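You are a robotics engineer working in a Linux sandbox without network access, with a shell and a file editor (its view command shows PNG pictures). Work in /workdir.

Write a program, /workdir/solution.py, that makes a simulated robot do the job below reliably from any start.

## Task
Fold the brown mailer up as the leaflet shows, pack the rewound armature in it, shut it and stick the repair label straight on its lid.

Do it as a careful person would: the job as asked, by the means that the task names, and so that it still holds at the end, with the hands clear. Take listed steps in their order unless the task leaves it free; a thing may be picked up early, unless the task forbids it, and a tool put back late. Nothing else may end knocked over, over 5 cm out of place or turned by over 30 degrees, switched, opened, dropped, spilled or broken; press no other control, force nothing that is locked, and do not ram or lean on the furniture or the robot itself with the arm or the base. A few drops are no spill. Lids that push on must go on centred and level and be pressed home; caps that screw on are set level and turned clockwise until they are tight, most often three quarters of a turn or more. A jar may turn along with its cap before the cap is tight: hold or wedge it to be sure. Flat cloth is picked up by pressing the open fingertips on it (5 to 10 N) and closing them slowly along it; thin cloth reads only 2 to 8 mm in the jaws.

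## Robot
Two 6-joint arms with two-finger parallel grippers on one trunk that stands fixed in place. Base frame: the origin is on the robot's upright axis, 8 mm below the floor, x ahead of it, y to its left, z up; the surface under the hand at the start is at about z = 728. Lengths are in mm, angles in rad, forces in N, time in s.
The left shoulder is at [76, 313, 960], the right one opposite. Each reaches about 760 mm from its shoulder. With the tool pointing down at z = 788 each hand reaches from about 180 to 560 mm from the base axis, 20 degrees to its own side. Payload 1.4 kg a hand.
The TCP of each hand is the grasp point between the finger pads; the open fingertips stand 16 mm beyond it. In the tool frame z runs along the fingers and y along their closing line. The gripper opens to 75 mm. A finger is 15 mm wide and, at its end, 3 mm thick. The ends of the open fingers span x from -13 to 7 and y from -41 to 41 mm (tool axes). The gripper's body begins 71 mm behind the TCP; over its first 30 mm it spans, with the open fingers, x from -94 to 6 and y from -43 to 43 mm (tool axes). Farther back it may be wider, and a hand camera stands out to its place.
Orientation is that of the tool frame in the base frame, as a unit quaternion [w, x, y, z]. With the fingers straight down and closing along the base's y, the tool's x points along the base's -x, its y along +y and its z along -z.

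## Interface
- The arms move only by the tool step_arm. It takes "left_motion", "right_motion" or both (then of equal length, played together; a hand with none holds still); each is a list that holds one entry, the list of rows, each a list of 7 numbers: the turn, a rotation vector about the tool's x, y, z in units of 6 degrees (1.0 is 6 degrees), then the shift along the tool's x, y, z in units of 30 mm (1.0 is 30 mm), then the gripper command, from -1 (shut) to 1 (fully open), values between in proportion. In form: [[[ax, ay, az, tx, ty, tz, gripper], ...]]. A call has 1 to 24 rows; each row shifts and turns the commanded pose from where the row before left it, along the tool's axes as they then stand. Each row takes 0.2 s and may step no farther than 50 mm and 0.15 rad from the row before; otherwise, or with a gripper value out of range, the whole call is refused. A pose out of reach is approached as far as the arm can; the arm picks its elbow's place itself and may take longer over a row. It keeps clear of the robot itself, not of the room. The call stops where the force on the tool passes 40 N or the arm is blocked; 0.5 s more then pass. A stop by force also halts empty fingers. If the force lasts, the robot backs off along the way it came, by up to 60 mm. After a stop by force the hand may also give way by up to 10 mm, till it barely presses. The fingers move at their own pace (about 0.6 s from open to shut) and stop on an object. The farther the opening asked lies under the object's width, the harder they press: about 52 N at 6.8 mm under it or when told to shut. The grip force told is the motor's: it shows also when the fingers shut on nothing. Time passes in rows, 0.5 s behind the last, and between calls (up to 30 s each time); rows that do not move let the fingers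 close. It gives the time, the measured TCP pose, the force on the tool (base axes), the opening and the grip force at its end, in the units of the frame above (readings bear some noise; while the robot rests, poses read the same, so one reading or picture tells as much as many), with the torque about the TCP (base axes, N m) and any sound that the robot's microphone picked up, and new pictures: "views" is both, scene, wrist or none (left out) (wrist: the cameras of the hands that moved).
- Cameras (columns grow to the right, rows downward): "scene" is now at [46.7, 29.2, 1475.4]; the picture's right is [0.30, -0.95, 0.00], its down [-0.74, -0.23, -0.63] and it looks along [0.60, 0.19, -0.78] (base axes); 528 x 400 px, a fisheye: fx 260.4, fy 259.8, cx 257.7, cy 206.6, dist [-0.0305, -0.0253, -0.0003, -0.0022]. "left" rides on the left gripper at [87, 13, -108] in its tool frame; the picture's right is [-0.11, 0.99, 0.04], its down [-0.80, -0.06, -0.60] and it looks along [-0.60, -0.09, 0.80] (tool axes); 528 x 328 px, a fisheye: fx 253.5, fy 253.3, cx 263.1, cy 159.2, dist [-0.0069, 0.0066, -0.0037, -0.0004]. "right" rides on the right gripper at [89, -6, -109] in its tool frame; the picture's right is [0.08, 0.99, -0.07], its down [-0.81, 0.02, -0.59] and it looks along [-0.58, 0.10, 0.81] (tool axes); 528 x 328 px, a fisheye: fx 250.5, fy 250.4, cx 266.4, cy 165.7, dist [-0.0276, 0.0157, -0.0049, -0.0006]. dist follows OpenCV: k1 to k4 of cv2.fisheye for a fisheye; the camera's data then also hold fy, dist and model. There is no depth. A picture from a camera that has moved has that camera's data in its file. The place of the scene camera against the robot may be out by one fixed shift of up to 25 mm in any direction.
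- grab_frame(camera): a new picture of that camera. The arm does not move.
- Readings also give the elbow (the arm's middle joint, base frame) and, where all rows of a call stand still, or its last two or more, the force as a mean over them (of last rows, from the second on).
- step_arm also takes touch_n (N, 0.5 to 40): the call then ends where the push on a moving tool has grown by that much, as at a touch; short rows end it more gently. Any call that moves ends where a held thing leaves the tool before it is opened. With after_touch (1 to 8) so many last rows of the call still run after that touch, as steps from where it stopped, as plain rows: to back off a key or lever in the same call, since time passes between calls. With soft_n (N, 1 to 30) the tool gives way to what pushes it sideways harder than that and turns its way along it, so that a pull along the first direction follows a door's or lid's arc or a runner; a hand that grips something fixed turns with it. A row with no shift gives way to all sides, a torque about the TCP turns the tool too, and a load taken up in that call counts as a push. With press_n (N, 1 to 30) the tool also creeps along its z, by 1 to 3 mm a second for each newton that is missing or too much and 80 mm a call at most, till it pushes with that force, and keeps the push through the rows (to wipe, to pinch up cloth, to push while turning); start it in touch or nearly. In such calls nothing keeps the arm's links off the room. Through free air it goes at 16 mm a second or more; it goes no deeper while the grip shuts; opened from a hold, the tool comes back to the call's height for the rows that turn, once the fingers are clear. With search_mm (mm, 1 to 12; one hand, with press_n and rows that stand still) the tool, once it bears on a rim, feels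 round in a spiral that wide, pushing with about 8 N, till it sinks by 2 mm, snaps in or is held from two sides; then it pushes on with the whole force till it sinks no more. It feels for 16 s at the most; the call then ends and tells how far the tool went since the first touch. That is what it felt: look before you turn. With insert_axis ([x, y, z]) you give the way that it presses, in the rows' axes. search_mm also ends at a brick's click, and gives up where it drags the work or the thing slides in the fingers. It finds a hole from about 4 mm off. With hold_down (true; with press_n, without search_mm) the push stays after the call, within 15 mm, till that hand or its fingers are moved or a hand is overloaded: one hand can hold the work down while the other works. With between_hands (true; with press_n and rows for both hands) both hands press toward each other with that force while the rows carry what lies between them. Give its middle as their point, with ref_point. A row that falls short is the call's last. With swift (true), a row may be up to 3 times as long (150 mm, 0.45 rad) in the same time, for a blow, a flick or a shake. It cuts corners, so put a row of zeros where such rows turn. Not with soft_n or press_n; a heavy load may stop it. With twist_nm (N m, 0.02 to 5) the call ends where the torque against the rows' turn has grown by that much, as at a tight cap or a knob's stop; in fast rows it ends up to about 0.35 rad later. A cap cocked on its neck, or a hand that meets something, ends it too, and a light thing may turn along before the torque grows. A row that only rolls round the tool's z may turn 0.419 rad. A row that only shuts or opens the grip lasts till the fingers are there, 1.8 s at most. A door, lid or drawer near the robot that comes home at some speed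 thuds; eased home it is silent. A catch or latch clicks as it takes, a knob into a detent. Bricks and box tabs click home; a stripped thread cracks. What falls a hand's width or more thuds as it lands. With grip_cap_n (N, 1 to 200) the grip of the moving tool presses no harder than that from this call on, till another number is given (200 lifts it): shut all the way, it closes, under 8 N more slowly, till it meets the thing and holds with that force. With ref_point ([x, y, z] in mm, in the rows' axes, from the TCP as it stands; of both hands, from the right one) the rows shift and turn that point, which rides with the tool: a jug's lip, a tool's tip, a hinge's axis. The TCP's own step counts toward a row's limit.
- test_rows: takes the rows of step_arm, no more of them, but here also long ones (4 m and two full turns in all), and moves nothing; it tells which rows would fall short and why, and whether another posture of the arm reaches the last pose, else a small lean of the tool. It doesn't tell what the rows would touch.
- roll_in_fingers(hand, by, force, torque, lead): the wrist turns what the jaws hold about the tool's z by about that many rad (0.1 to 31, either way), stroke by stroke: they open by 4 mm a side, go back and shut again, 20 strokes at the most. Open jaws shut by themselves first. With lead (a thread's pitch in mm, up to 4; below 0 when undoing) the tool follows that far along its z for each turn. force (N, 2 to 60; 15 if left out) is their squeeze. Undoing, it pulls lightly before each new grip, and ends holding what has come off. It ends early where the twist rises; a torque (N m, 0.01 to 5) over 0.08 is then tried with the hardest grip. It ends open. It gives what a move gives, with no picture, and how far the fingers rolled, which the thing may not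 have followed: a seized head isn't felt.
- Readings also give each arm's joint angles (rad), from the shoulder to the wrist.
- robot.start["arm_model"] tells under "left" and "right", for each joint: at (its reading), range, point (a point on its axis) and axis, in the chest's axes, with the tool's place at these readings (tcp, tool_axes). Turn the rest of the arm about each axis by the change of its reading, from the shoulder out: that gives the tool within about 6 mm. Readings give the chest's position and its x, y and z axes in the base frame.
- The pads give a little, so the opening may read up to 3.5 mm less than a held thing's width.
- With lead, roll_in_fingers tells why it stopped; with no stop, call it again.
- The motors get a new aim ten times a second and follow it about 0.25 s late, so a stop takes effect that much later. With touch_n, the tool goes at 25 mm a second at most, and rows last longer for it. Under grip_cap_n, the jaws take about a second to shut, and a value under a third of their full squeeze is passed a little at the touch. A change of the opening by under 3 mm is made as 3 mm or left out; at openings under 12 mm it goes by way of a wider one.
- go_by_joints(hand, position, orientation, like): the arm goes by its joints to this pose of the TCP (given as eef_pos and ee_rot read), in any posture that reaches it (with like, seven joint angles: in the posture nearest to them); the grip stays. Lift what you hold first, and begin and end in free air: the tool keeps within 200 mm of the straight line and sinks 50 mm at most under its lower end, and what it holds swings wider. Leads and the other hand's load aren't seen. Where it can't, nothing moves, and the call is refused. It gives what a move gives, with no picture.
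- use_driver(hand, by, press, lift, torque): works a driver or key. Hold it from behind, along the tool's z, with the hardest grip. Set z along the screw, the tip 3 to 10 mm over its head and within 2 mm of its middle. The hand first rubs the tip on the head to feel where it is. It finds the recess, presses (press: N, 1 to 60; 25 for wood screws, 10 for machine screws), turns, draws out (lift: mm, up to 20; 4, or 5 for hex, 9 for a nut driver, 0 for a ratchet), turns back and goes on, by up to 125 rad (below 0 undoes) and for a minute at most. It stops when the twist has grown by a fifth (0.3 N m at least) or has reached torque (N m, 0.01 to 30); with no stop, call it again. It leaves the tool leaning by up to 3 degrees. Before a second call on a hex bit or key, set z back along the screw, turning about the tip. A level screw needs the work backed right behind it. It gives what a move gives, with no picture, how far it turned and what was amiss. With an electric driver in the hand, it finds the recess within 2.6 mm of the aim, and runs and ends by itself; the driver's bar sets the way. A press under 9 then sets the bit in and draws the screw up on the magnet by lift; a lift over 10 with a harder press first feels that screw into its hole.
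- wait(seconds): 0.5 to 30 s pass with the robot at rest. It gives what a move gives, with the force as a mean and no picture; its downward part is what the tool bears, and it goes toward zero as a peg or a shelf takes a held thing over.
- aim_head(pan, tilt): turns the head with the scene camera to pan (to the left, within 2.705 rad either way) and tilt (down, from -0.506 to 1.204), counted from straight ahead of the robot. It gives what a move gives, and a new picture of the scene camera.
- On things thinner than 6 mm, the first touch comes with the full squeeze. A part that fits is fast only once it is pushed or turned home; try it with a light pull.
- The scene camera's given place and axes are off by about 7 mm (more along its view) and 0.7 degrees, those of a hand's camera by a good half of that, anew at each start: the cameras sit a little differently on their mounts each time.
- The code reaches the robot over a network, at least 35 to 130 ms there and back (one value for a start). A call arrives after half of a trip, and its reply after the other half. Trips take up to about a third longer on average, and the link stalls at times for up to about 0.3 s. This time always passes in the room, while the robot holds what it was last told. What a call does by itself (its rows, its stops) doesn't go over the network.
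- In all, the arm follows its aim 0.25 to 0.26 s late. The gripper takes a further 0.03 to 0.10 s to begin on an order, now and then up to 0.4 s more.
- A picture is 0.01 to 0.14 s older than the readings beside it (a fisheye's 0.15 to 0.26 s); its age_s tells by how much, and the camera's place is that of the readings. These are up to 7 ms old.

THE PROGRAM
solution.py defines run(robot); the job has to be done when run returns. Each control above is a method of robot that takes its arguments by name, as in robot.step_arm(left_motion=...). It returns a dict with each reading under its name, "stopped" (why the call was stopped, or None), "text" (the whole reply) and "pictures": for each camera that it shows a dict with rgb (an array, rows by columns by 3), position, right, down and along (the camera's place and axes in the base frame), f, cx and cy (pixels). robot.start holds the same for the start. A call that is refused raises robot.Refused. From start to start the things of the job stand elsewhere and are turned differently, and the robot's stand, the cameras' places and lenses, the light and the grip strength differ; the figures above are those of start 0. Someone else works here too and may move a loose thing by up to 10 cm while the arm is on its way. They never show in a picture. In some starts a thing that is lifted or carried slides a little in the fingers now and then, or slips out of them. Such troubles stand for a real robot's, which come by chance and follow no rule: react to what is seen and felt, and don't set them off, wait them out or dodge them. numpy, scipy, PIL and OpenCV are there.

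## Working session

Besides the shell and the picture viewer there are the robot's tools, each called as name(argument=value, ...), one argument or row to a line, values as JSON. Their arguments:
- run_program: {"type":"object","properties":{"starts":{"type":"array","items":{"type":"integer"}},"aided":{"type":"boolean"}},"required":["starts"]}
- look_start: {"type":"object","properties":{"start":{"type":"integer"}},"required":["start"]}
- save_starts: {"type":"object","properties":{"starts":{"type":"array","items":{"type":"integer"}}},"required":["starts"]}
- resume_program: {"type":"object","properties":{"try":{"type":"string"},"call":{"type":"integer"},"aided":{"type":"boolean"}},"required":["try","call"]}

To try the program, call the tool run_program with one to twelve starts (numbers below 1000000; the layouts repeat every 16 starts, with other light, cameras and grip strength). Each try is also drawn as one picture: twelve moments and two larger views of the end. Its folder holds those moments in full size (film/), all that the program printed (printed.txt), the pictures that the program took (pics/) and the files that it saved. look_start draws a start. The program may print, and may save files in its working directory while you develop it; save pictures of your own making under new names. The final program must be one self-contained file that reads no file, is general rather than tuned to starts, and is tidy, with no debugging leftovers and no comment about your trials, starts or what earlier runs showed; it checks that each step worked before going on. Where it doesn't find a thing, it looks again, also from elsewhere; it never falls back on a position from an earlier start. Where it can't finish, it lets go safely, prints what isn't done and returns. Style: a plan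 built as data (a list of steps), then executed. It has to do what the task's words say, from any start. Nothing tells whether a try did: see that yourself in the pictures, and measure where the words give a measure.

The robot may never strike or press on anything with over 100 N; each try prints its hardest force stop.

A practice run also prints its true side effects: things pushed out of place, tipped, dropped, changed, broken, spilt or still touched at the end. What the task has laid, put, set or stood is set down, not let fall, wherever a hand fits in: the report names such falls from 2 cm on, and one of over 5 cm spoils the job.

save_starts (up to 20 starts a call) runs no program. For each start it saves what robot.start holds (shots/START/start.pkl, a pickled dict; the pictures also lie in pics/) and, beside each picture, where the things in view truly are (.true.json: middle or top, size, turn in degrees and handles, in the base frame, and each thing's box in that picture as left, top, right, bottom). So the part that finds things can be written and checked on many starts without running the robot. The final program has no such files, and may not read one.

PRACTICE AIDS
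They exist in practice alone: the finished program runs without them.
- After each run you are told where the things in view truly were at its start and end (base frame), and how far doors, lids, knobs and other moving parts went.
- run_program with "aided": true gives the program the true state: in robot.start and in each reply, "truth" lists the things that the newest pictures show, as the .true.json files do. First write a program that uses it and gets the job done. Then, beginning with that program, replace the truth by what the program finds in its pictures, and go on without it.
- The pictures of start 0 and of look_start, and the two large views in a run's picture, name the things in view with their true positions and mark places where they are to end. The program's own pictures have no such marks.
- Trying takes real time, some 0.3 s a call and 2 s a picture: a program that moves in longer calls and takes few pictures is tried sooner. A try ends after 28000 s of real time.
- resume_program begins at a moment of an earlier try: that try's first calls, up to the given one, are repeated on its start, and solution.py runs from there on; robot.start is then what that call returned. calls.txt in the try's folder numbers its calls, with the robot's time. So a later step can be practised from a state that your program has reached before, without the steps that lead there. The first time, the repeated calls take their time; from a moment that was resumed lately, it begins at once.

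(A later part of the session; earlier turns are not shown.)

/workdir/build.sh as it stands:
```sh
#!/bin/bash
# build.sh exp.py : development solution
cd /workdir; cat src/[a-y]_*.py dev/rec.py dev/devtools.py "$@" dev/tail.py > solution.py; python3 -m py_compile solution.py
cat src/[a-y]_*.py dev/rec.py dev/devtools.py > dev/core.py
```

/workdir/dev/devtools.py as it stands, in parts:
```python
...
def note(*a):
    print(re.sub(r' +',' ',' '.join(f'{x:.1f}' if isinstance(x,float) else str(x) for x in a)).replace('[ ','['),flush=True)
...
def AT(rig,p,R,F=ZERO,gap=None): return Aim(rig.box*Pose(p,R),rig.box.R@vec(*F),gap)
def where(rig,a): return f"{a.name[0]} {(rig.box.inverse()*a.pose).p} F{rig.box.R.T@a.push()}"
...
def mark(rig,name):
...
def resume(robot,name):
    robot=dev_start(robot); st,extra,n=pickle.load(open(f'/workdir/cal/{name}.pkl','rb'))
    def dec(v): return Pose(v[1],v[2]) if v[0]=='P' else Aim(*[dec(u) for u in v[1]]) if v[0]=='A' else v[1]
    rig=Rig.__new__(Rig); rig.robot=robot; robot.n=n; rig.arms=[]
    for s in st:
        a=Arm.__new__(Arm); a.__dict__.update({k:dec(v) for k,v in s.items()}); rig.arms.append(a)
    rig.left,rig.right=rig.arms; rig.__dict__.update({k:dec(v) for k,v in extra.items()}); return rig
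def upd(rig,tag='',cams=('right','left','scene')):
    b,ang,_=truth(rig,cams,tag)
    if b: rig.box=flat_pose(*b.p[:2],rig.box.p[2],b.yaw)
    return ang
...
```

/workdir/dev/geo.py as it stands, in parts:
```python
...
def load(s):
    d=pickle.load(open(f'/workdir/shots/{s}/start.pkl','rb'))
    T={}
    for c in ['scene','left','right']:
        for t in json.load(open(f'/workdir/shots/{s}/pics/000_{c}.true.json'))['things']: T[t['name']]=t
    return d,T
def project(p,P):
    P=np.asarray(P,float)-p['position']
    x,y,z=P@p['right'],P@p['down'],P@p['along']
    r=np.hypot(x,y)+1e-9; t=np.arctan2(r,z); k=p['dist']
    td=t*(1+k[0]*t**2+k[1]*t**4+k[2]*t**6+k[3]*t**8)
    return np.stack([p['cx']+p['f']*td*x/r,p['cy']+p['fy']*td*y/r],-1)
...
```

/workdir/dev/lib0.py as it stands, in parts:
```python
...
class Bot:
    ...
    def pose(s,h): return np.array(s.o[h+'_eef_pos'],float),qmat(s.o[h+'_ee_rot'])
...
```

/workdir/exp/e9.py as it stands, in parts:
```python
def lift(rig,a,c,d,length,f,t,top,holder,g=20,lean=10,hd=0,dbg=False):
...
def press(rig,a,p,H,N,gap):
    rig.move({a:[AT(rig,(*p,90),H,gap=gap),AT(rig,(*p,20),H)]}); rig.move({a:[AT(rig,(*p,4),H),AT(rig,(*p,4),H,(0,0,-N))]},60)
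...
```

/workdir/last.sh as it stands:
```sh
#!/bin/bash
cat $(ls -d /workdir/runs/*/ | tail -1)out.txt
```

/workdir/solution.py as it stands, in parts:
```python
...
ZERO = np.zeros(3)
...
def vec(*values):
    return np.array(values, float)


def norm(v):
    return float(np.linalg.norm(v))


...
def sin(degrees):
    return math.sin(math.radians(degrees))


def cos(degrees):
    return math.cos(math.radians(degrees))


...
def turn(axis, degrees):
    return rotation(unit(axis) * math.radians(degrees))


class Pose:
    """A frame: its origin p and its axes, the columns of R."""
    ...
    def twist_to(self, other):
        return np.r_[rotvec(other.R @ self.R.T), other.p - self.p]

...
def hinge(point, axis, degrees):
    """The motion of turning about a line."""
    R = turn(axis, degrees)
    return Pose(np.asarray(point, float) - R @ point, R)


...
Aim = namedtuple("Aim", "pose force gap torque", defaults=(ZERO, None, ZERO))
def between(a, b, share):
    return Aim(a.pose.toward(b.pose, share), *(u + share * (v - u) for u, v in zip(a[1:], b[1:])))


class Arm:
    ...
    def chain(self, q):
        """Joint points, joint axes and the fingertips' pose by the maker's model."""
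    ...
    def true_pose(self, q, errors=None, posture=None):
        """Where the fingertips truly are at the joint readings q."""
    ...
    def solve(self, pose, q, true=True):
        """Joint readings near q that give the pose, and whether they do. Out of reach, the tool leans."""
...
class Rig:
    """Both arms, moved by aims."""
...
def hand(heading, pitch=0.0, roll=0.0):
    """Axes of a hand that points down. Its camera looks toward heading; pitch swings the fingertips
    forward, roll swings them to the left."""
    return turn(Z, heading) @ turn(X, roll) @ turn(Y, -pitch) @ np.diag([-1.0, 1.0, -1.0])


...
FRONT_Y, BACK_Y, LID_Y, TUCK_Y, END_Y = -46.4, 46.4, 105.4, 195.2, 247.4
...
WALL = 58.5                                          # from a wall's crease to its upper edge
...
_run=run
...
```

```bash
cd /workdir && cat src/c_mailer.py src/d_vision.py dev/devtools.py dev/rec.py dev/tail.py
```

```text
# ---------------------------------------------------------------- the mailer

CARD = 3.0                                           # thickness
FRONT_Y, BACK_Y, LID_Y, TUCK_Y, END_Y = -46.4, 46.4, 105.4, 195.2, 247.4
WING_X, EAR_X, OUTER_X, TOP_X, INNER_X, END_X = 87.0, 95.0, 98.2, 157.3, 164.0, 221.5
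WALL = 58.5                                          # from a wall's crease to its upper edge

# A panel hangs on its parent by a crease through point along axis. Its outline runs clockwise in the flat blank.
Panel = namedtuple("Panel", "parent point axis outline")


def mirrored(outline):
    return [(-x, y) for x, y in reversed(outline)]


def make_panels():
    def whole(half):
        return half + mirrored(half)

    panels = {
        "floor": Panel(None, (0, 0), X, whole([(OUTER_X, BACK_Y), (OUTER_X, FRONT_Y)])),
        "front": Panel("floor", (0, FRONT_Y), -X,
                       whole([(EAR_X, FRONT_Y), (EAR_X, -104.8), (11, -104.8), (8, -97.5), (2, -94.3)])),
        "back": Panel("floor", (0, BACK_Y), X, whole([(EAR_X, LID_Y), (EAR_X, BACK_Y)])),
        "lid": Panel("back", (0, LID_Y), X, whole([(WING_X, TUCK_Y), (WING_X, LID_Y)])),
        "tuck": Panel("lid", (0, TUCK_Y), X,
                      whole([(60, END_Y), (69, 245.5), (76, 241), (81, 234), (83, 226), (83, TUCK_Y)])),
    }
    right = {
        "outer": ("floor", OUTER_X, [(OUTER_X, 48), (TOP_X, 48), (TOP_X, -48), (OUTER_X, -48)]),
        "top": ("outer", TOP_X, [(TOP_X, 44), (INNER_X, 44), (INNER_X, -44), (TOP_X, -44)]),
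        "inner": ("top", INNER_X, [(INNER_X, 43.8), (END_X, 41.5), (END_X, -41.5), (INNER_X, -43.8)]),
        "front ear": ("front", EAR_X, [(EAR_X, -49.5), (133, -49.5), (136.5, -53), (136.5, -87.5), (111, -102.3),
                                       (EAR_X, -103)]),
        "back ear": ("back", EAR_X, [(EAR_X, 103), (111, 102.3), (136.5, 87.5), (136.5, 53), (133, 49.5),
                                     (EAR_X, 49.5)]),
        "wing": ("lid", WING_X, [(WING_X, 187.5), (137, 171), (137, 146), (129, 134.5), (119, 123.5), (108, 115),
                                 (97, 110), (WING_X, 108)]),
    }
    for side in (1, -1):
        for name, (parent, x, outline) in right.items():
            panels[name, side] = Panel((parent, side) if parent in right else parent, (side * x, 0), -side * Y,
                                       outline if side > 0 else mirrored(outline))
    return panels


PANELS = make_panels()


def panel_poses(folds):
    """For each panel the motion that takes it from the flat blank to its place; folds holds the creases' angles."""
    poses = {None: Pose()}
    for name, panel in PANELS.items():
        poses[name] = poses[panel.parent] * hinge((*panel.point, CARD / 2), panel.axis, folds.get(name, 0.0))
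    del poses[None]
    return poses


def edge_marks(name, step=4.0):
    """Points along a panel's outline in the flat blank, their outward normals, and which lie on a free edge."""
    outline = np.array(PANELS[name].outline, float)
    points, normals = [], []
    for a, b in zip(outline, np.roll(outline, -1, axis=0)):
        count = int(norm(b - a) // step)
        points += [a + (b - a) * (k + 0.5) / count for k in range(count)]
        normals += [unit((a[1] - b[1], b[0] - a[0]))] * count
    points, normals = np.array(points), np.array(normals)
    free = [all(cv2.pointPolygonTest(np.float32(panel.outline), tuple(map(float, beyond)), False) < 0
                for panel in PANELS.values()) for beyond in points + 4 * normals]
    return np.c_[points, np.full(len(points), CARD / 2)], np.c_[normals, np.zeros(len(points))], np.array(free)


MARKS = {name: edge_marks(name) for name in PANELS}
BLANK_POINTS = np.vstack([points[free] for points, _, free in MARKS.values()])
BLANK_NORMALS = np.vstack([normals[free] for _, normals, free in MARKS.values()])


# ---------------------------------------------------------------- pictures

class View:
    """A picture, and the pose (right, down, along) of the camera that took it."""

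    def __init__(self, picture):
        self.rgb = np.ascontiguousarray(picture["rgb"])
        self.smooth = cv2.GaussianBlur(self.rgb.astype(np.float32), (0, 0), 0.6)
        self.focus, self.middle = vec(picture["f"], picture["fy"]), vec(picture["cx"], picture["cy"])
        self.lens = np.r_[np.asarray(picture["dist"])[::-1], 1.0]
        u, _, v = np.linalg.svd(np.c_[picture["right"], picture["down"], picture["along"]])
        self.pose = self.told = Pose(picture["position"], u @ v)

    def project(self, points, pose=None):
        pose = pose or self.pose
        local = (np.asarray(points, float) - pose.p) @ pose.R
        across = np.hypot(local[..., 0], local[..., 1]) + 1e-9
        angle = np.arctan2(across, local[..., 2])
        radius = angle * np.polyval(self.lens, np.minimum(angle, 1.3) ** 2)
        return self.middle + self.focus * local[..., :2] * (radius / across)[..., None]

    def rays(self, pixels):
        flat = (np.asarray(pixels, float) - self.middle) / self.focus
        angle = radius = np.linalg.norm(flat, axis=-1, keepdims=True) + 1e-9
        for _ in range(12):
            angle = radius / np.polyval(self.lens, np.minimum(angle, 1.3) ** 2)
        return np.concatenate([flat * np.sin(angle) / radius, np.cos(angle)], axis=-1) @ self.pose.R.T

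    def on_level(self, pixels, z):
        rays = self.rays(pixels)
        return self.pose.p + rays * (z - self.pose.p[2]) / rays[..., 2:]

    def sample(self, pixels, image=None):
        pixels = np.asarray(pixels, np.float32)
        return cv2.remap(self.smooth if image is None else image, pixels[..., 0], pixels[..., 1], cv2.INTER_LINEAR)


def redness(colours):
    """Above zero on brown card, below on the green bench."""
    return (colours[..., 0] - colours[..., 1]) / (colours[..., 0] + colours[..., 1] + 10)


def peak_of(scores):
    """For each row the place of its highest score, between the columns, and whether that is a true peak."""
    best = scores.argmax(axis=1)
    rows, k = np.arange(len(best)), np.clip(best, 1, scores.shape[1] - 2)
    before, at, after = scores[rows, k - 1], scores[rows, k], scores[rows, k + 1]
    return k + np.clip((before - after) / (2 * (before - 2 * at + after) - 1e-9), -0.5, 0.5), k == best


def across_edges(view, pose, points, normals, along):
    """The pixels of edge points and the unit directions in the picture that lead outward across the edge."""
    pixels = view.project(points, pose)
    tangents = view.project(points + along, pose) - pixels
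    across = np.c_[-tangents[:, 1], tangents[:, 0]] / (np.linalg.norm(tangents, axis=1, keepdims=True) + 1e-9)
    outward = ((view.project(points + normals, pose) - pixels) * across).sum(axis=1)
    return pixels, across * np.sign(outward)[:, None]


# A camera's pose in the mailer's frame, the weights of a twist away from it, and the share of the outline found.
Sighting = namedtuple("Sighting", "pose weights found")


def sight_blank(view, box, reaches=(25, 15, 8, 4, 3)):
    """Fit the camera's pose to the outline of the flat blank, which is expected at box."""
    pose = guess = box.inverse() * view.pose
    for reach in reaches:
        # An edge that faces the camera shows down to the bench; any other ends at the card's top.
        facing = ((pose.p - BLANK_POINTS) * BLANK_NORMALS).sum(axis=1) > 0
        points = BLANK_POINTS + np.where(facing, -CARD / 2, CARD / 2)[:, None] * Z
        pixels, across = across_edges(view, pose, points, BLANK_NORMALS, np.cross(BLANK_NORMALS, Z))
        steps = np.arange(-reach - 3, reach + 3.01, 0.5)
        colours = view.sample(pixels[:, None] + steps[None, :, None] * across[:, None])
        red, light, tint = redness(colours), colours.max(axis=2), colours[..., 0] - colours[..., 1]
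        card_to_bench = (red[:, :-12] > -0.02) & (red[:, 12:] < -0.06) & (light[:, :-12] > 70) & (light[:, 12:] > 55)
        scores = np.where(card_to_bench, tint[:, 4:-8] - tint[:, 8:-4], 0)
        place, good = peak_of(scores)
        good &= scores.max(axis=1) > 10
        edges = (pixels + (steps[6] + 0.5 * place)[:, None] * across)[good]

        def misses(twist):
            moved = pose.nudged(twist)
            return np.r_[((view.project(points[good], moved) - edges) * across[good]).sum(axis=1),
                         guess.twist_to(moved) / (0.1, 0.1, 0.1, 30, 30, 30)]

        fit = least_squares(misses, np.zeros(6), loss="cauchy", f_scale=max(0.5, reach / 5),
                            x_scale=(0.01, 0.01, 0.01, 2, 2, 2))
        pose = pose.nudged(fit.x)
    spread = 0.3 * np.linalg.pinv(fit.jac.T @ fit.jac) + np.diag(vec(0.0015, 0.0015, 0.0015, 0.4, 0.4, 0.4) ** 2)
    return Sighting(pose, np.linalg.cholesky(np.linalg.inv(spread)).T, np.sum(abs(fit.fun[:-6]) < 1) / len(points))


# One look at the blank by a hand's camera: the joint readings, the camera's told place on the hand, what it saw.
Shot = namedtuple("Shot", "arm q mount sighting")


def mounted(tip, mount, error):
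    return tip * mount.nudged(error)


def calibrate(arms, shots, touches, box, box_spread=(20, 20, 20, 3)):
    """Fit the arms' errors and the blank's pose to the shots, and to touches (arm, q, height) of the fingertips."""
    spreads = np.concatenate(list(ERROR_TERMS.values()))
    cuts = np.cumsum([len(spread) for spread in ERROR_TERMS.values()])[:-1]
    postures = [shot.arm.posture(shot.q) for shot in shots]

    def unpack(x):
        errors = {arm: dict(zip(ERROR_TERMS, np.split(part * spreads, cuts)))
                  for arm, part in zip(arms, np.split(x[4:], len(arms)))}
        return flat_pose(*(np.r_[box.p, box.yaw] + x[:4] * box_spread)), errors

    def misses(x):
        place, errors = unpack(x)
        out = [x]
        for (arm, q, mount, sighting), posture in zip(shots, postures):
            camera = mounted(arm.true_pose(q, errors[arm], posture), mount, errors[arm]["camera"])
            out.append(sighting.weights @ sighting.pose.twist_to(place.inverse() * camera))
        for arm, q, height in touches:
            out.append([(lowest_point(arm.true_pose(q, errors[arm]))[2] - place.p[2] - height) / 0.3])
        return np.concatenate(out)

    fit = least_squares(misses, np.zeros(4 + len(arms) * len(spreads)), loss="soft_l1", f_scale=2.0, max_nfev=12)
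    place, errors = unpack(fit.x)
    for arm in arms:
        arm.errors = errors[arm]
    return place, float(np.sqrt(np.mean(fit.fun[len(fit.x):] ** 2)))


def lowest_point(tip):
    corners = tip([(x, y, 0) for x in (-4, 6) for y in (-3, 3)])
    return corners[corners[:, 2].argmin()]


import sys, pickle, re, traceback
np.set_printoptions(precision=1, suppress=True, linewidth=200)
def note(*a):
    print(re.sub(r' +',' ',' '.join(f'{x:.1f}' if isinstance(x,float) else str(x) for x in a)).replace('[ ','['),flush=True)
def dev_start(robot):
    sys.stdout=open('out.txt','w',buffering=1)
    return Rec(robot)
SHORT={'front wall':'F','back wall':'B','lid':'lid','tuck flap':'tuck'}
for s_ in ('left','right'):
    for a_,b_ in (('outer wall','o'),('wall top','t'),('inner wall','i'),('front ear','fe'),('back ear','be'),('lid wing','w')): SHORT[s_+' '+a_]=s_[0].upper()+b_
def truth(rig,cams=('scene',),tag='',show=True):
    T={}; rig.robot.tag=tag
    for c in cams:
        for t in rig.robot.grab_frame(camera=c).get('truth',[]): T[t['name']]=t
    rig.robot.tag=''
    m=T.get('brown mailer'); ang={SHORT[n[13:]]:int(t['now']) for n,t in T.items() if 'now' in t}
    box=flat_pose(m['centre'][0],m['centre'][1],m['centre'][2]-1.4,m['yaw']) if m else None
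    snd=re.findall(r'^.*(?:sound|heard).*$',rig.heard,re.M); rig.heard=''
    if show: note(f'#{rig.robot.n}',tag,(m['centre'],m['yaw'],m['tilt']) if m else '',' '.join(f'{k}={v}' for k,v in sorted(ang.items()) if v),*snd)
    return box,ang,T
def dev_rig(robot,start):
    robot=dev_start(robot); rig=Rig(robot); errs,p,yaw=pickle.load(open(f'/workdir/cal/{start}.pkl','rb'))
    for a,e in zip(rig.arms,errs): a.errors=e; a.read(robot.start); rig.rebase(a)
    rig.box=flat_pose(*p,yaw); return rig
def AT(rig,p,R,F=ZERO,gap=None): return Aim(rig.box*Pose(p,R),rig.box.R@vec(*F),gap)
def where(rig,a): return f"{a.name[0]} {(rig.box.inverse()*a.pose).p} F{rig.box.R.T@a.push()}"
import os
def mark(rig,name):
    st=[{k:v for k,v in a.__dict__.items()} for a in rig.arms]
    def enc(v):
        if isinstance(v,Pose): return ('P',v.p,v.R)
        if isinstance(v,Aim): return ('A',[enc(u) for u in v])
        return ('V',v)
    extra={k:enc(v) for k,v in rig.__dict__.items() if k not in('robot','left','right','arms')}
    pickle.dump(([{k:enc(v) for k,v in s.items()} for s in st],extra,rig.robot.n),open(f'/workdir/cal/{name}.pkl','wb'))
    note('MARK',name,rig.robot.n)
def resume(robot,name):
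    robot=dev_start(robot); st,extra,n=pickle.load(open(f'/workdir/cal/{name}.pkl','rb'))
    def dec(v): return Pose(v[1],v[2]) if v[0]=='P' else Aim(*[dec(u) for u in v[1]]) if v[0]=='A' else v[1]
    rig=Rig.__new__(Rig); rig.robot=robot; robot.n=n; rig.arms=[]
    for s in st:
        a=Arm.__new__(Arm); a.__dict__.update({k:dec(v) for k,v in s.items()}); rig.arms.append(a)
    rig.left,rig.right=rig.arms; rig.__dict__.update({k:dec(v) for k,v in extra.items()}); return rig
def upd(rig,tag='',cams=('right','left','scene')):
    b,ang,_=truth(rig,cams,tag)
    if b: rig.box=flat_pose(*b.p[:2],rig.box.p[2],b.yaw)
    return ang
_UN=[0]
def unreached(a,aim,q):
    t=a.true_pose(q).twist_to(aim.pose); _UN[0]+=1
    if _UN[0]%10==1: note('unreached',a.name,aim.pose.p,np.degrees(q),np.degrees(norm(t[:3])),norm(t[3:]))
import pickle as _pk
class Rec:
    """development wrapper: logs every call and reply"""
    def __init__(s,r):
        s._r=r; s.start=r.start; s.Refused=r.Refused; s.n=0; s.tag=''
        s.f=open('log.pkl','wb'); _pk.dump(('start',{},r.start,''),s.f); s.f.flush()
    def __getattr__(s,name):
        f=getattr(s._r,name)
        def g(**kw):
            s.n+=1
            o=f(**kw); _pk.dump((name,kw,o,s.tag),s.f); s.f.flush(); return o
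        return g
_run=run
def run(robot):
    try: _run(robot)
    except Exception as e:
        tb=traceback.extract_tb(e.__traceback__)
        note('CRASH',repr(e),[(f.name,f.lineno) for f in tb[1:6]])
```

```bash
cd /workdir && cat exp/e2.py exp/e9.py exp/e10.py; ./last.sh | tail -40
```

```text
def drag(rig,goal,c=(0,15),r=95,N=5):
    L,R=rig.arms; b0=rig.box; mid=b0.toward(goal,.5); d=mid.R.T@Y
    spots={a:vec(*c,4)+a.side*r*d for a in (L,R)}; Hs={L:hand(-15,0),R:hand(15,0)}
    for a in (L,R): rig.jump(a,Pose(b0(spots[a])+40*Z,Hs[a]))
    rig.move({a:[Aim(Pose(b0(spots[a])+20*Z,Hs[a]),ZERO,0),Aim(Pose(b0(spots[a]),Hs[a])),Aim(Pose(b0(spots[a]),Hs[a]),-N*Z)] for a in (L,R)},60)
    spots={a:b0.inverse()(a.pose.p) for a in (L,R)}
    P=lambda a,s:b0.toward(goal,s)(spots[a])
    rig.move({a:[Aim(Pose(P(a,s),Hs[a]),N*(-Z+.6*unit(P(a,s+.01)-P(a,s)))) for s in np.linspace(0,1,8)] for a in (L,R)},50); note(where(rig,L),where(rig,R))
    rig.move({a:Aim(Pose(a.pose.p,Hs[a]),-N*Z) for a in (L,R)})
    rig.move({a:[Aim(Pose(a.pose.p,Hs[a])),Aim(Pose(a.pose.p+40*Z,Hs[a]))] for a in (L,R)},60); upd(rig)

def pinch(rig,a,crease,d,length,top=42,cap=18,N=13):
    """crease: point on the crease (box), d: direction to the free edge (box)"""
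    d=vec(*d); c=vec(*crease,0); axis=np.cross(d,Z); D=rig.box.R@d
    hd=bearing(D)-90*np.sign(D[1]); H0=rig.box.R.T@hand(hd); s=np.sign(H0[:,1]@d)
    def A(p,r,F,gap,half,sh=1):
        H=turn(axis,r)@H0; aim=AT(rig,p+H@vec(0,s*half,0),H,F,gap)
        return aim._replace(torque=sh*np.cross(rig.box(p)-aim.pose.p,aim.force))
    def tips(): return f"A{rig.box.inverse()(a.pose((0,-s*a.gap/2,0)))} B{rig.box.inverse()(a.pose((0,s*a.gap/2,0)))} {a.gap}"
    p=c+d*(length+5-75)
    rig.move({a:[A(p+40*Z,-2,ZERO,75,37.5),A(p+10*Z,-2,ZERO,75,37.5)]}); rig.settle(a,within=1.2)
    rig.move({a:[A(p+3*Z,-2,ZERO,75,37.5),A(p+2.5*Z,-2,-N*Z,75,37.5,.6)]},60); note(tips())
    rig.move({a:a.aim._replace(gap=0)},400,grip_cap_n=cap); note(tips())
    p=rig.box.inverse()(a.pose((0,-s*a.gap/2,0))); h=a.gap/2
    rig.move({a:[A(p,r,-N*Z,0,h) for r in np.linspace(5,top,6)]},150); note(tips()); truth(rig,('right','left'))
    rig.move({a:[A(p,top,ZERO,0,h),A(p+3*Z,top,ZERO,75,h)]},400); 
    rig.move({a:A(p+40*Z+15*d,0,ZERO,75,h)},300,grip_cap_n=200); return upd(rig)
def lift(rig,a,c,d,length,f,t,top,holder,g=20,lean=10,hd=0,dbg=False):
    d=vec(*d); c=vec(*c,0); axis=np.cross(d,Z); H0=hand(hd); s=np.sign(H0[:,1]@d)
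    def pad(p,F=ZERO,r=lean):
        H=turn(axis,-r)@H0; return AT(rig,p-H@vec(0,s*g/2,0),H,F,g)
    def pos(): return rig.box.inverse()(a.pose((0,s*g/2,0)))
    e=c+length*d; hold=holder.aim
    rig.move({a:[pad(e+8*d+40*Z),pad(e+8*d+12*Z)]})
    rig.move({a:[pad(e+8*d),pad(e+8*d,-3*Z),pad(e,-3*Z-3*d)]},50)
    rig.move({a:pad(e-2*d,-3*Z-f*d),holder:hold._replace(force=hold.force+rig.box.R@d*f*.45)}); note(pos(),where(rig,a),where(rig,holder))
    r=(pos()-c)@d
    def edge(al):
        R=turn(axis,al); k=np.interp(al,(0,25,60),(1,1,.25))
        return pad(c+R@d*r-np.interp(al,(0,30,90),(0,0,10))*Z,R@(-k*f*d+t*Z),lean+max(0,al-30)/4),hold._replace(force=hold.force+rig.box.R@d*f*.45*k)
    A=[edge(al) for al in np.linspace(0,top,10)]
    if dbg:
        for u,v in A: rig.move({a:u,holder:v},80); note(pos(),where(rig,a)); upd(rig)
    else: rig.move({a:[u for u,v in A],holder:[v for u,v in A]},80); note(pos(),where(rig,a)); upd(rig)
    rig.move({a:[pad(c+turn(axis,al)@d*(r+k)) for al,k in ((top*.8,0),(top*.6,6),(top*.5,30))],holder:hold},100)
    return upd(rig,'free')
def stick(rig,c,d,al,r,H,t=0,off=4):
    R=turn(np.cross(d,Z),al); return AT(rig,vec(*c,1.5)+R@(r*vec(*d)-off*Z),H,R@Z*t,0)
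def press(rig,a,p,H,N,gap):
    rig.move({a:[AT(rig,(*p,90),H,gap=gap),AT(rig,(*p,20),H)]}); rig.move({a:[AT(rig,(*p,4),H),AT(rig,(*p,4),H,(0,0,-N))]},60)
def up(rig,a,z=100):
    p=a.pose.p; rig.move({a:[Aim(Pose(p,a.aim.pose.R)),Aim(Pose((p[0],p[1],max(p[2],rig.box.p[2]+z)),a.aim.pose.R))]})
def run(robot):
    rig=resume(robot,'side'); L,R=rig.arms; x=25
    rig.move({R:AT(rig,(0,-130,50),hand(0))})
    press(rig,L,(x,70),hand(0,0,-45),15,0)
    if lift(rig,R,(x,BACK_Y),-Y,151.2,8,2,35,L).get('B',0)<5: return
    mark(rig,'x1')
    S=lambda al,t=0,off=4:stick(rig,(x,FRONT_Y),-Y,al,47,hand(0,0,50),t,off)
    rig.move({R:[AT(rig,(x,-130,30),hand(0,0,50),gap=0),AT(rig,(x,-125,5),hand(0,0,50),gap=0),AT(rig,(x,-96,5),hand(0,0,50),gap=0)]},80); note(where(rig,R))
    up(rig,L,35); rig.move({L:[AT(rig,(x,5,35),hand(0,0,-45)),AT(rig,(x,5,4),hand(0,0,-45)),AT(rig,(x,5,4),hand(0,0,-45),(0,0,-16))]},60); note(where(rig,L),where(rig,R)); upd(rig)
    for al in (12,25,40): rig.move({R:S(al,3)._replace(force=rig.box.R@vec(0,3,3))},60); note(where(rig,R)); upd(rig)
    def F(): return truth(rig,('right','left'),show=False)[2]['brown mailer front wall']['now']
    for t in (0,0,2,4,8,15,30,60,120):
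        rig.move({R:[S(al,t) for al,t in ((40,2),(55,2),(75,3),(95,4))]},150)
        for k in range(0,t,30): rig.robot.wait(seconds=min(30,t-k))
        a=F()
        rig.move({R:[S(al) for al in (75,50,30)]},150); note(t,a,F())
    for k in range(3): rig.robot.wait(seconds=30); note(F())
    upd(rig)
[25.5 -101.5 -0. ] r [25.5 -91.7 1.8] F[-0.3 7.6 -3.2] l [24.5 69.8 0.1] F[-0. -3.5 -13.8]
[31.1 -45.5 90.8] r [31. -35.9 93.7] F[0.1 1.5 0.5]
#38 ([347.0, -51.0, 727.0], -15.0, 3) B=2
#42 free ([347.0, -51.0, 727.0], -15.0, 3) B=3
```

```bash
cd /workdir && ls runs shots tmp dev exp cal | head -200; ls runs/031_start7 runs/031_start7/film; ls shots/7 shots/7/pics
```

```text
cal:
7.pkl
ajar.pkl
b45.pkl
b90.pkl
f90.pkl
flat.pkl
front.pkl
side.pkl
tips.pkl

dev:
cal7.py
core.py
devtools.py
fit0.py
geo.py
kin0.py
kin1.py
kin2.py
kin3.py
kin4.py
kin5.py
lib0.py
mont.py
reach.py
rec.py
stiff.py
tail.py

exp:
e1.py
e10.py
e2.py
e3.py
e4.py
e5.py
e6.py
e7.py
e8.py
e9.py

runs:
002_start6
003_start7
004_start7
005_start7
006_start7
007_start2
008_start7
009_start7
010_start7
011_start7
012_start7
013_start7
014_start7
015_start7
016_start7
017_start7
018_start7
019_start7
020_start7
021_start7
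022_start7
023_start7
024_start7
025_start7
026_start7
027_start7
028_start7
029_start7
030_start7
031_start7

shots:
0
1
10
11
12
13
14
15
2
3
4
5
6
7
8
9

tmp:
D.pkl
a.png
all0.png
all1.png
b.png
m.png
o.txt
runs/031_start7:
calls.txt
film
film.png
log.pkl
out.txt
pics
printed.txt
solution.py

runs/031_start7/film:
00_33s.png
01_33s.png
02_33s.png
03_40s.png
04_40s.png
05_46s.png
06_46s.png
07_46s.png
08_46s.png
09_48s.png
10_48s.png
11_48s.png
shots/7:
pics
start.pkl

shots/7/pics:
000_left.json
000_left.png
000_left.true.json
000_right.json
000_right.png
000_right.true.json
000_scene.json
000_scene.png
000_scene.true.json
```

View /workdir/runs/031_start7/film.png

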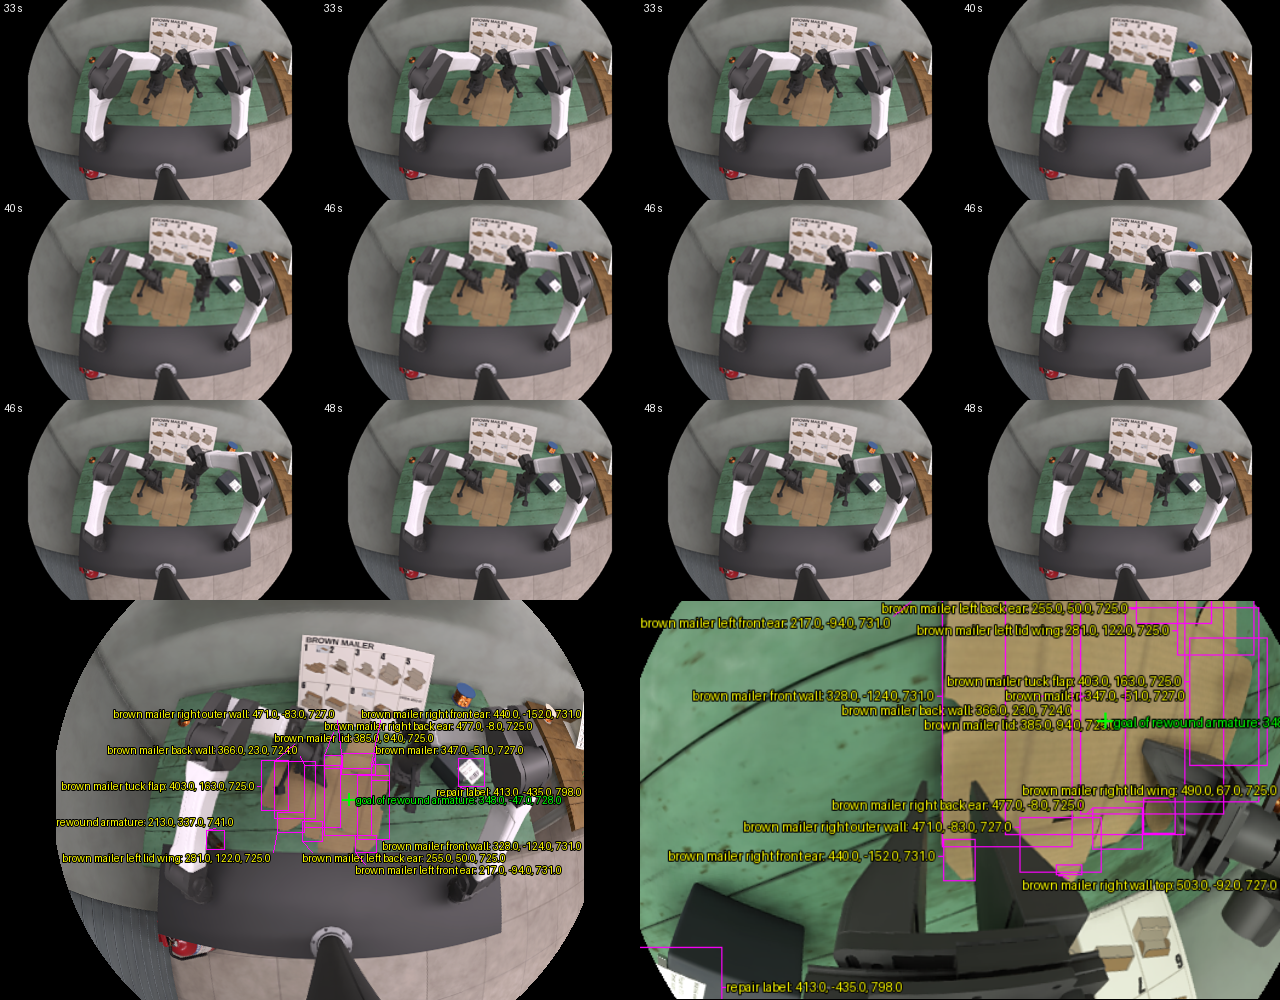

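View /workdir/tmp/all0.png

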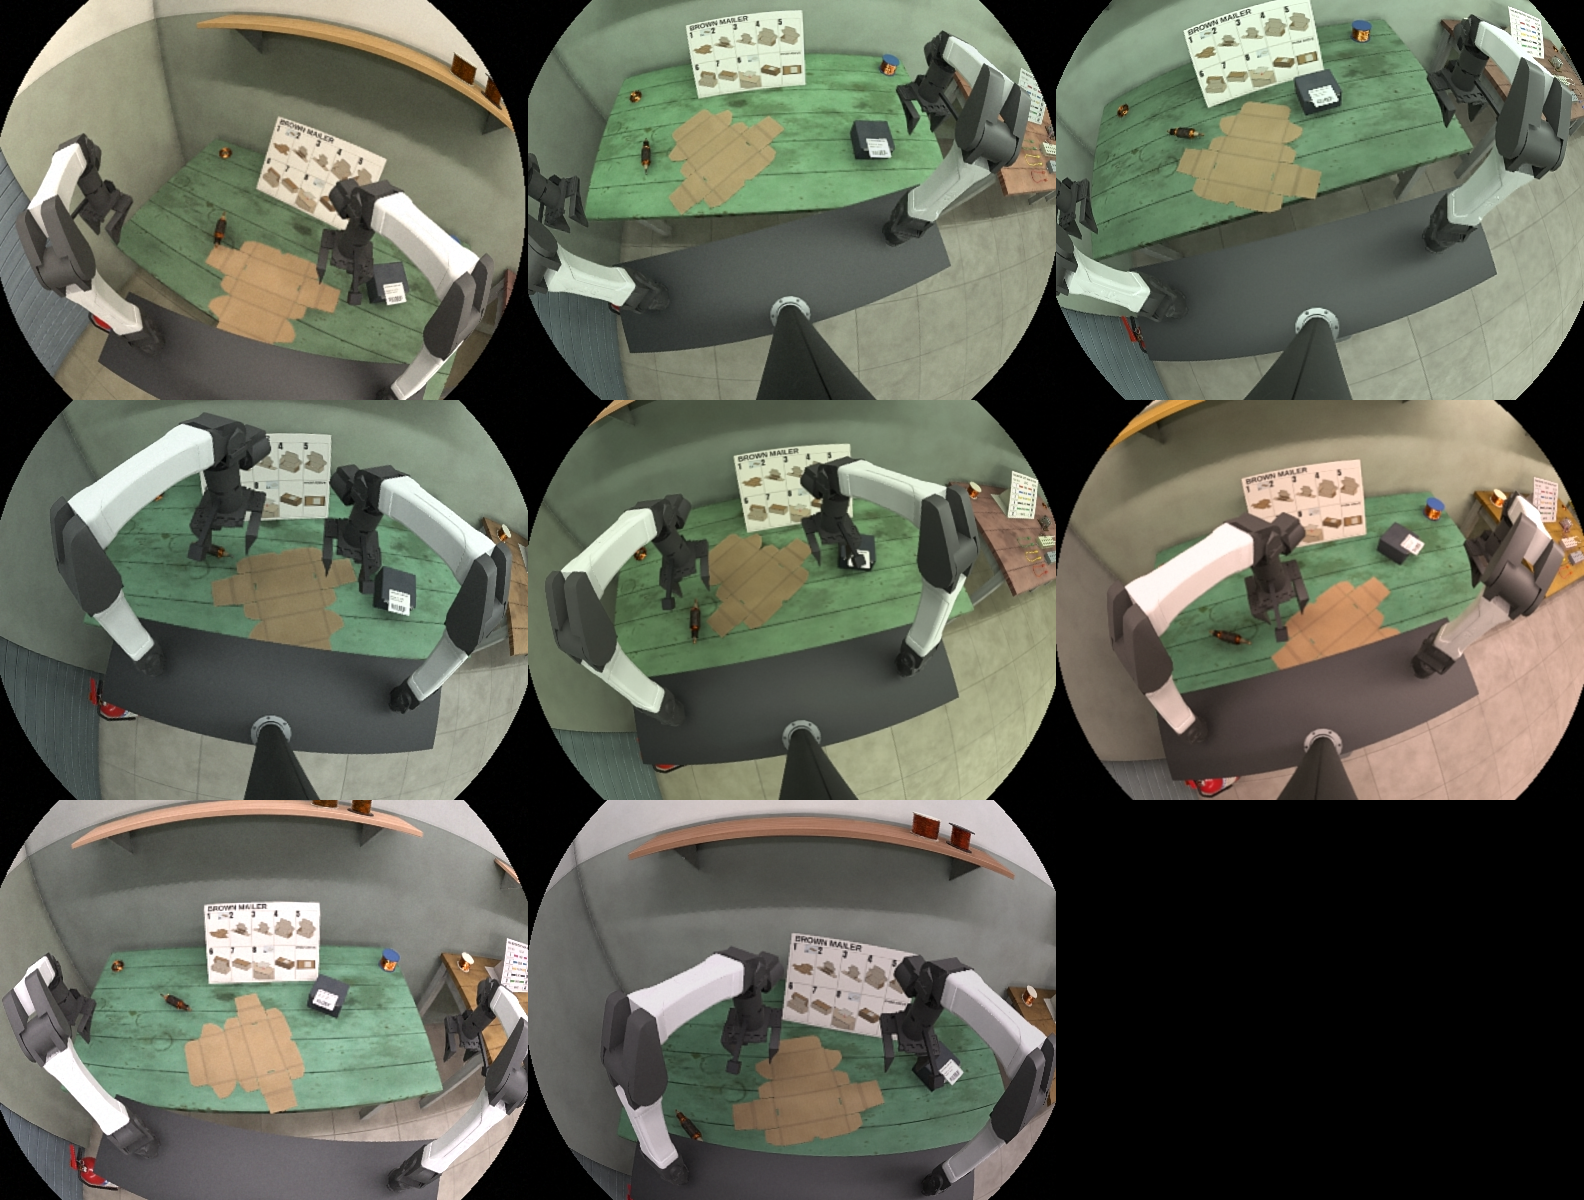

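```bash
cd /workdir && ls runs/002_start6/pics/*.png runs/002_start6/*.png; cat dev/geo.py dev/mont.py; cat last.sh
```

```text
runs/002_start6/film.png
runs/002_start6/pics/000_left.png
runs/002_start6/pics/000_right.png
runs/002_start6/pics/000_scene.png
runs/002_start6/pics/002_left.png
runs/002_start6/pics/003_left.png
runs/002_start6/pics/005_left.png
runs/002_start6/pics/006_left.png
runs/002_start6/pics/013_right.png
runs/002_start6/pics/015_right.png
runs/002_start6/pics/019_right.png
runs/002_start6/pics/020_left.png
runs/002_start6/pics/021_right.png
runs/002_start6/pics/024_right.png
runs/002_start6/pics/026_right.png
import pickle,json,numpy as np,cv2
def load(s):
    d=pickle.load(open(f'/workdir/shots/{s}/start.pkl','rb'))
    T={}
    for c in ['scene','left','right']:
        for t in json.load(open(f'/workdir/shots/{s}/pics/000_{c}.true.json'))['things']: T[t['name']]=t
    return d,T
def project(p,P):
    P=np.asarray(P,float)-p['position']
    x,y,z=P@p['right'],P@p['down'],P@p['along']
    r=np.hypot(x,y)+1e-9; t=np.arctan2(r,z); k=p['dist']
    td=t*(1+k[0]*t**2+k[1]*t**4+k[2]*t**6+k[3]*t**8)
    return np.stack([p['cx']+p['f']*td*x/r,p['cy']+p['fy']*td*y/r],-1)
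def ray(p,uv):
    uv=np.asarray(uv,float); a=(uv[...,0]-p['cx'])/p['f']; b=(uv[...,1]-p['cy'])/p['fy']
    td=np.hypot(a,b)+1e-9; t=td.copy(); k=p['dist']
    for _ in range(12): t=td/(1+k[0]*t**2+k[1]*t**4+k[2]*t**6+k[3]*t**8)
    s=np.sin(t)/td
    return (a*s)[...,None]*np.array(p['right'])+(b*s)[...,None]*np.array(p['down'])+np.cos(t)[...,None]*np.array(p['along'])
def onz(p,uv,z):
    d=ray(p,uv); return p['position']+d*((z-p['position'][2])/d[...,2:3])
import glob
def log(run):
    f=open(glob.glob(f'/workdir/runs/{run}*/log.pkl')[0],'rb'); out=[]
    while True:
        try: out.append(pickle.load(f))
        except Exception: return out
import sys,cv2,numpy as np
# mont.py out cols scale files...   (wrist pictures are turned upright)
out,cols,sc=sys.argv[1],int(sys.argv[2]),float(sys.argv[3]); ims=[]
for f in sys.argv[4:]:
    im=cv2.imread(f)
    if f.endswith('left.png') or f.endswith('right.png'): im=im[::-1,::-1].copy()
    im=cv2.resize(im,None,fx=sc,fy=sc,interpolation=cv2.INTER_CUBIC if sc>1 else cv2.INTER_AREA)
    cv2.putText(im,f.split('/')[-1][:-4],(3,14),0,0.5,(0,255,255),1); ims.append(im)
H=max(i.shape[0] for i in ims);W=max(i.shape[1] for i in ims)
M=np.zeros((H*-(-len(ims)//cols),W*cols,3),np.uint8)
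for k,i in enumerate(ims): M[k//cols*H:k//cols*H+i.shape[0],k%cols*W:k%cols*W+i.shape[1]]=i
cv2.imwrite(out,M)
#!/bin/bash
cat $(ls -d /workdir/runs/*/ | tail -1)out.txt
```

```bash
cd /workdir && python3 dev/mont.py tmp/m.png 2 1.5 runs/002_start6/pics/00{2,3,5,6}_left.png
```

```text
(no output)
```

View /workdir/tmp/m.png

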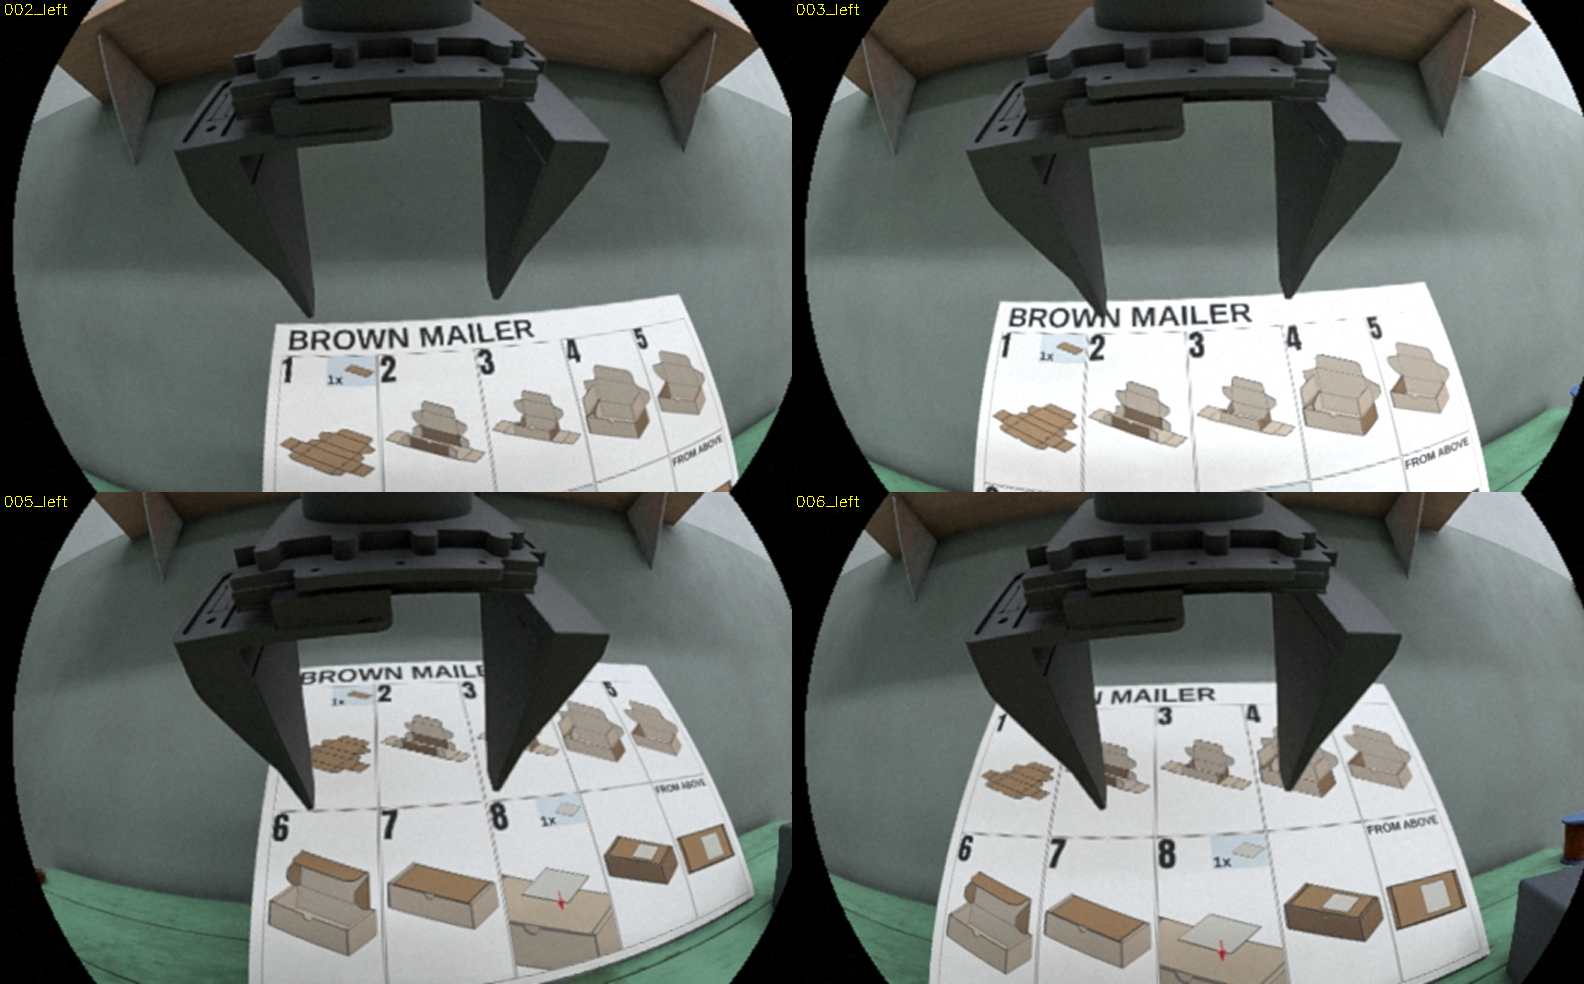

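```bash
cd /workdir && cat > dev/dry.py <<'EOF'
"""dry.py : run solution.py without the robot; reports reach and clearances"""
import sys,io,types,numpy as np
sys.path.insert(0,'/workdir'); import solution as S
class Fake:
    start=None; Refused=RuntimeError; n=0; tag=''
    def __getattr__(s,k): return lambda **kw:{'text':'','stopped':None}
S.dev_start=lambda r:r
HAND=np.array([(x,y,z) for x,ys,z in ((6,43,-87),(-94,43,-87),(6,43,-117),(-94,43,-117),(105,25,-110),(105,25,-145)) for y in(-ys,ys)],float)
def check(rig,a,aim,q,ok):
    P=np.vstack([aim.pose(HAND)]); pts=a.chain(q)[0]; msg=[]
    if not ok: t=a.true_pose(q).twist_to(aim.pose); msg.append(f'UNREACHED {np.degrees(S.norm(t[:3])):.0f}deg {S.norm(t[3:]):.0f}mm q={np.degrees(q).round()}')
    if P[:,2].min()<rig.box.p[2]+8: msg.append(f'table {P[:,2].min()-rig.box.p[2]:.0f}')
    d=lambda p:np.hypot(np.maximum(p[:,0]-160,0),np.maximum(p[:,2]-893,0)).min()
    c=min(d(P),d(pts[3:])-35)
    if c<15: msg.append(f'plate {c:.0f}')
    return msg
def move(rig,aims,speed=150,pause=0,**o):
    for a,path in aims.items():
        path=[path] if isinstance(path,S.Aim) else list(path); out=[]
        for k,aim in enumerate(path):
            if aim.gap is None: aim=aim._replace(gap=a.aim.gap)
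            last=a.aim
            for s in (.34,.67,1):
                m=S.between(last,aim,s); a.aim_q,ok=a.solve(m.pose,a.aim_q)
            msg=check(rig,a,aim,a.aim_q,ok); a.aim=aim; a.q=a.aim_q; a.pose=aim.pose; a.gap=aim.gap
            if msg: out.append((k,msg))
        if out:
            f=sys._getframe(1); print(f.f_code.co_name,f.f_lineno,a.name,f'{len(out)}/{len(path)}',out[0],out[-1] if len(out)>1 else '')
def jump(rig,a,pose):
    a.aim_q,_=a.solve(pose,S.vec(0,.5,1.5,1,1.57,0)); a.aim=a.aim._replace(pose=pose); move(rig,{a:a.aim})
S.Rig.move=move; S.Rig.jump=jump; S.Rig.settle=lambda *a,**k:None; S.mark=lambda *a:None; S.note=lambda *a:None; S.where=lambda *a:''
S.Rig.take=lambda s,r:r; S.DRY=True
S.upd=lambda *a,**k:{}; S.truth=lambda *a,**k:(None,{},{})
if __name__=='__main__': S._run(Fake())
EOF
cat >> dev/devtools.py <<'EOF'
DRY=False
EOF
cat > exp/e11.py <<'EOF'
def run(robot):
    rig=resume(robot,'side'); L,R=rig.arms; x=-25
    rig.move({R:AT(rig,(0,-130,50),hand(0))})
    press(rig,L,(x,70),hand(0,0,-45),16,0)
    if lift(rig,R,(x,BACK_Y),-Y,151.2,11,2,30,L).get('B',9)<2: return
    mark(rig,'x1')
    H0=hand(0,15)
    def floor(b): return hinge((0,BACK_Y,1.5),-X,b)
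    def scoop(b,depth,gap,F=ZERO,z=0):
        H=turn(X,55)@H0
        return AT(rig,floor(b)((x,FRONT_Y-WALL+depth,z))+H@vec(0,gap/2,0),H,floor(b).R@vec(*F),gap)
    def held(b,f,F=ZERO,T=0,box=None,gap=0):
        box=box or rig.box
        P=box*floor(b)*hinge((0,FRONT_Y,1.5),-X,f); tip=P*Pose((x,FRONT_Y-WALL+35,1.5),turn(X,90)@H0); F=box.R@vec(*F)
        return Aim(tip,F,gap,np.cross(P((x,FRONT_Y,1.5))-tip.p,F)-T*box.R@X)
    rig.move({R:[scoop(0,-25,50,z=40),scoop(0,-15,50,z=10)]})
    rig.move({R:[scoop(0,-12,50,(0,0,-1.5),2.5),scoop(0,8,50,(0,1.5,-1.5),2.5)]},60); note(where(rig,R)); upd(rig)
    rig.move({R:[scoop(8,15,45,(0,2,1.5)),scoop(20,25,30,(0,1.5,2)),scoop(35,35,14,(0,.5,1))]},60); note(where(rig,R)); upd(rig)
    rig.move({R:held(35,0)},grip_cap_n=25,pause=1); note(where(rig,R),R.gap); upd(rig)
    def over(b):
        V=np.interp(b,(35,90),(0,6.5)); return held(b,0,(0,max(0,(2*b+V*93*cos(b))/(93*sin(b))),-V))
    rig.move({R:[over(b) for b in range(40,101,10)]},100); note(where(rig,R)); upd(rig)
    rig.move({L:[AT(rig,(x,70,4),hand(0,0,-45)),AT(rig,(x,110,40),hand(0,0,-45)),Aim(Pose((300,450,950),hand(0)))]})
    rig.move({R:[over(b) for b in (110,120,130,140,143)]},100); note(where(rig,R)); upd(rig)
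    rig.robot.wait(seconds=30); upd(rig)
    rig.move({R:[held(b,0,(0,0,-V)) for b,V in ((130,4),(115,3),(100,1),(85,0),(70,0),(55,0),(45,0))]},100); upd(rig)
    rig.move({R:[held(45-f,f,(0,0,-V),T) for f,V,T in ((10,3,200),(20,5,300),(30,5,200),(45,5,100))]},80); note(where(rig,R)); upd(rig)
    rig.move({R:[held(0,f,(0,0,-5),2*f) for f in (60,75,90,100)]},100); note(where(rig,R)); upd(rig)
    mark(rig,'x2')
EOF
./build.sh exp/e2.py exp/e9.py exp/e11.py && python3 dev/dry.py
```

```text
run 659 right 2/2 (0, ['plate 0']) (1, ['plate 0'])
run 660 right 2/2 (0, ['plate 0']) (1, ['plate 0'])
run 661 right 3/3 (0, ['plate 0']) (2, ['plate 0'])
run 662 right 1/1 (0, ['plate 0']) 
run 665 right 2/7 (0, ['plate 0']) (1, ['plate 0'])
run 667 right 5/5 (0, ['UNREACHED 6deg 1mm q=[ 52.  60.  45.  86. 112.  66.]']) (4, ['UNREACHED 43deg 14mm q=[ 61.  71.  34.  86. 131.  78.]'])
run 669 right 4/7 (0, ['UNREACHED 28deg 2mm q=[ 57.  68.  34.  86. 118.  64.]']) (6, ['plate 0'])
run 670 right 4/4 (0, ['plate 0']) (3, ['plate 0'])
run 671 right 3/4 (0, ['plate 0']) (2, ['plate 10'])
```

```bash
cd /workdir && cat > dev/top16.py <<'EOF'
import sys; sys.path.insert(0,'dev')
from geo import *
ims=[]
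for s in range(16):
    d,T=load(s); p=d['pictures']['scene']; z=T['brown mailer']['centre'][2]
    k=3.6; ys=np.arange(700,-700,-k); xs=np.arange(1000,0,-k)
    G=np.stack(np.broadcast_arrays(xs[:,None],ys[None],z),-1)
    uv=project(p,G).astype(np.float32); im=cv2.remap(p['rgb'],uv[...,0],uv[...,1],1)[...,::-1].copy()
    P=lambda x,y:(int((700-y)/k),int((1000-x)/k))
    for x in (200,400,600,800): cv2.line(im,P(x,700),P(x,-700),(255,255,0),1)
    for y in (-300,0,300): cv2.line(im,P(0,y),P(1000,y),(255,255,0),1)
    cv2.putText(im,str(s),(4,20),0,.7,(0,255,255),2); ims.append(im)
cv2.imwrite('tmp/m.png',np.vstack([np.hstack(ims[i:i+4]) for i in range(0,16,4)]))
EOF
python3 dev/top16.py
```

```text
(no output)
```

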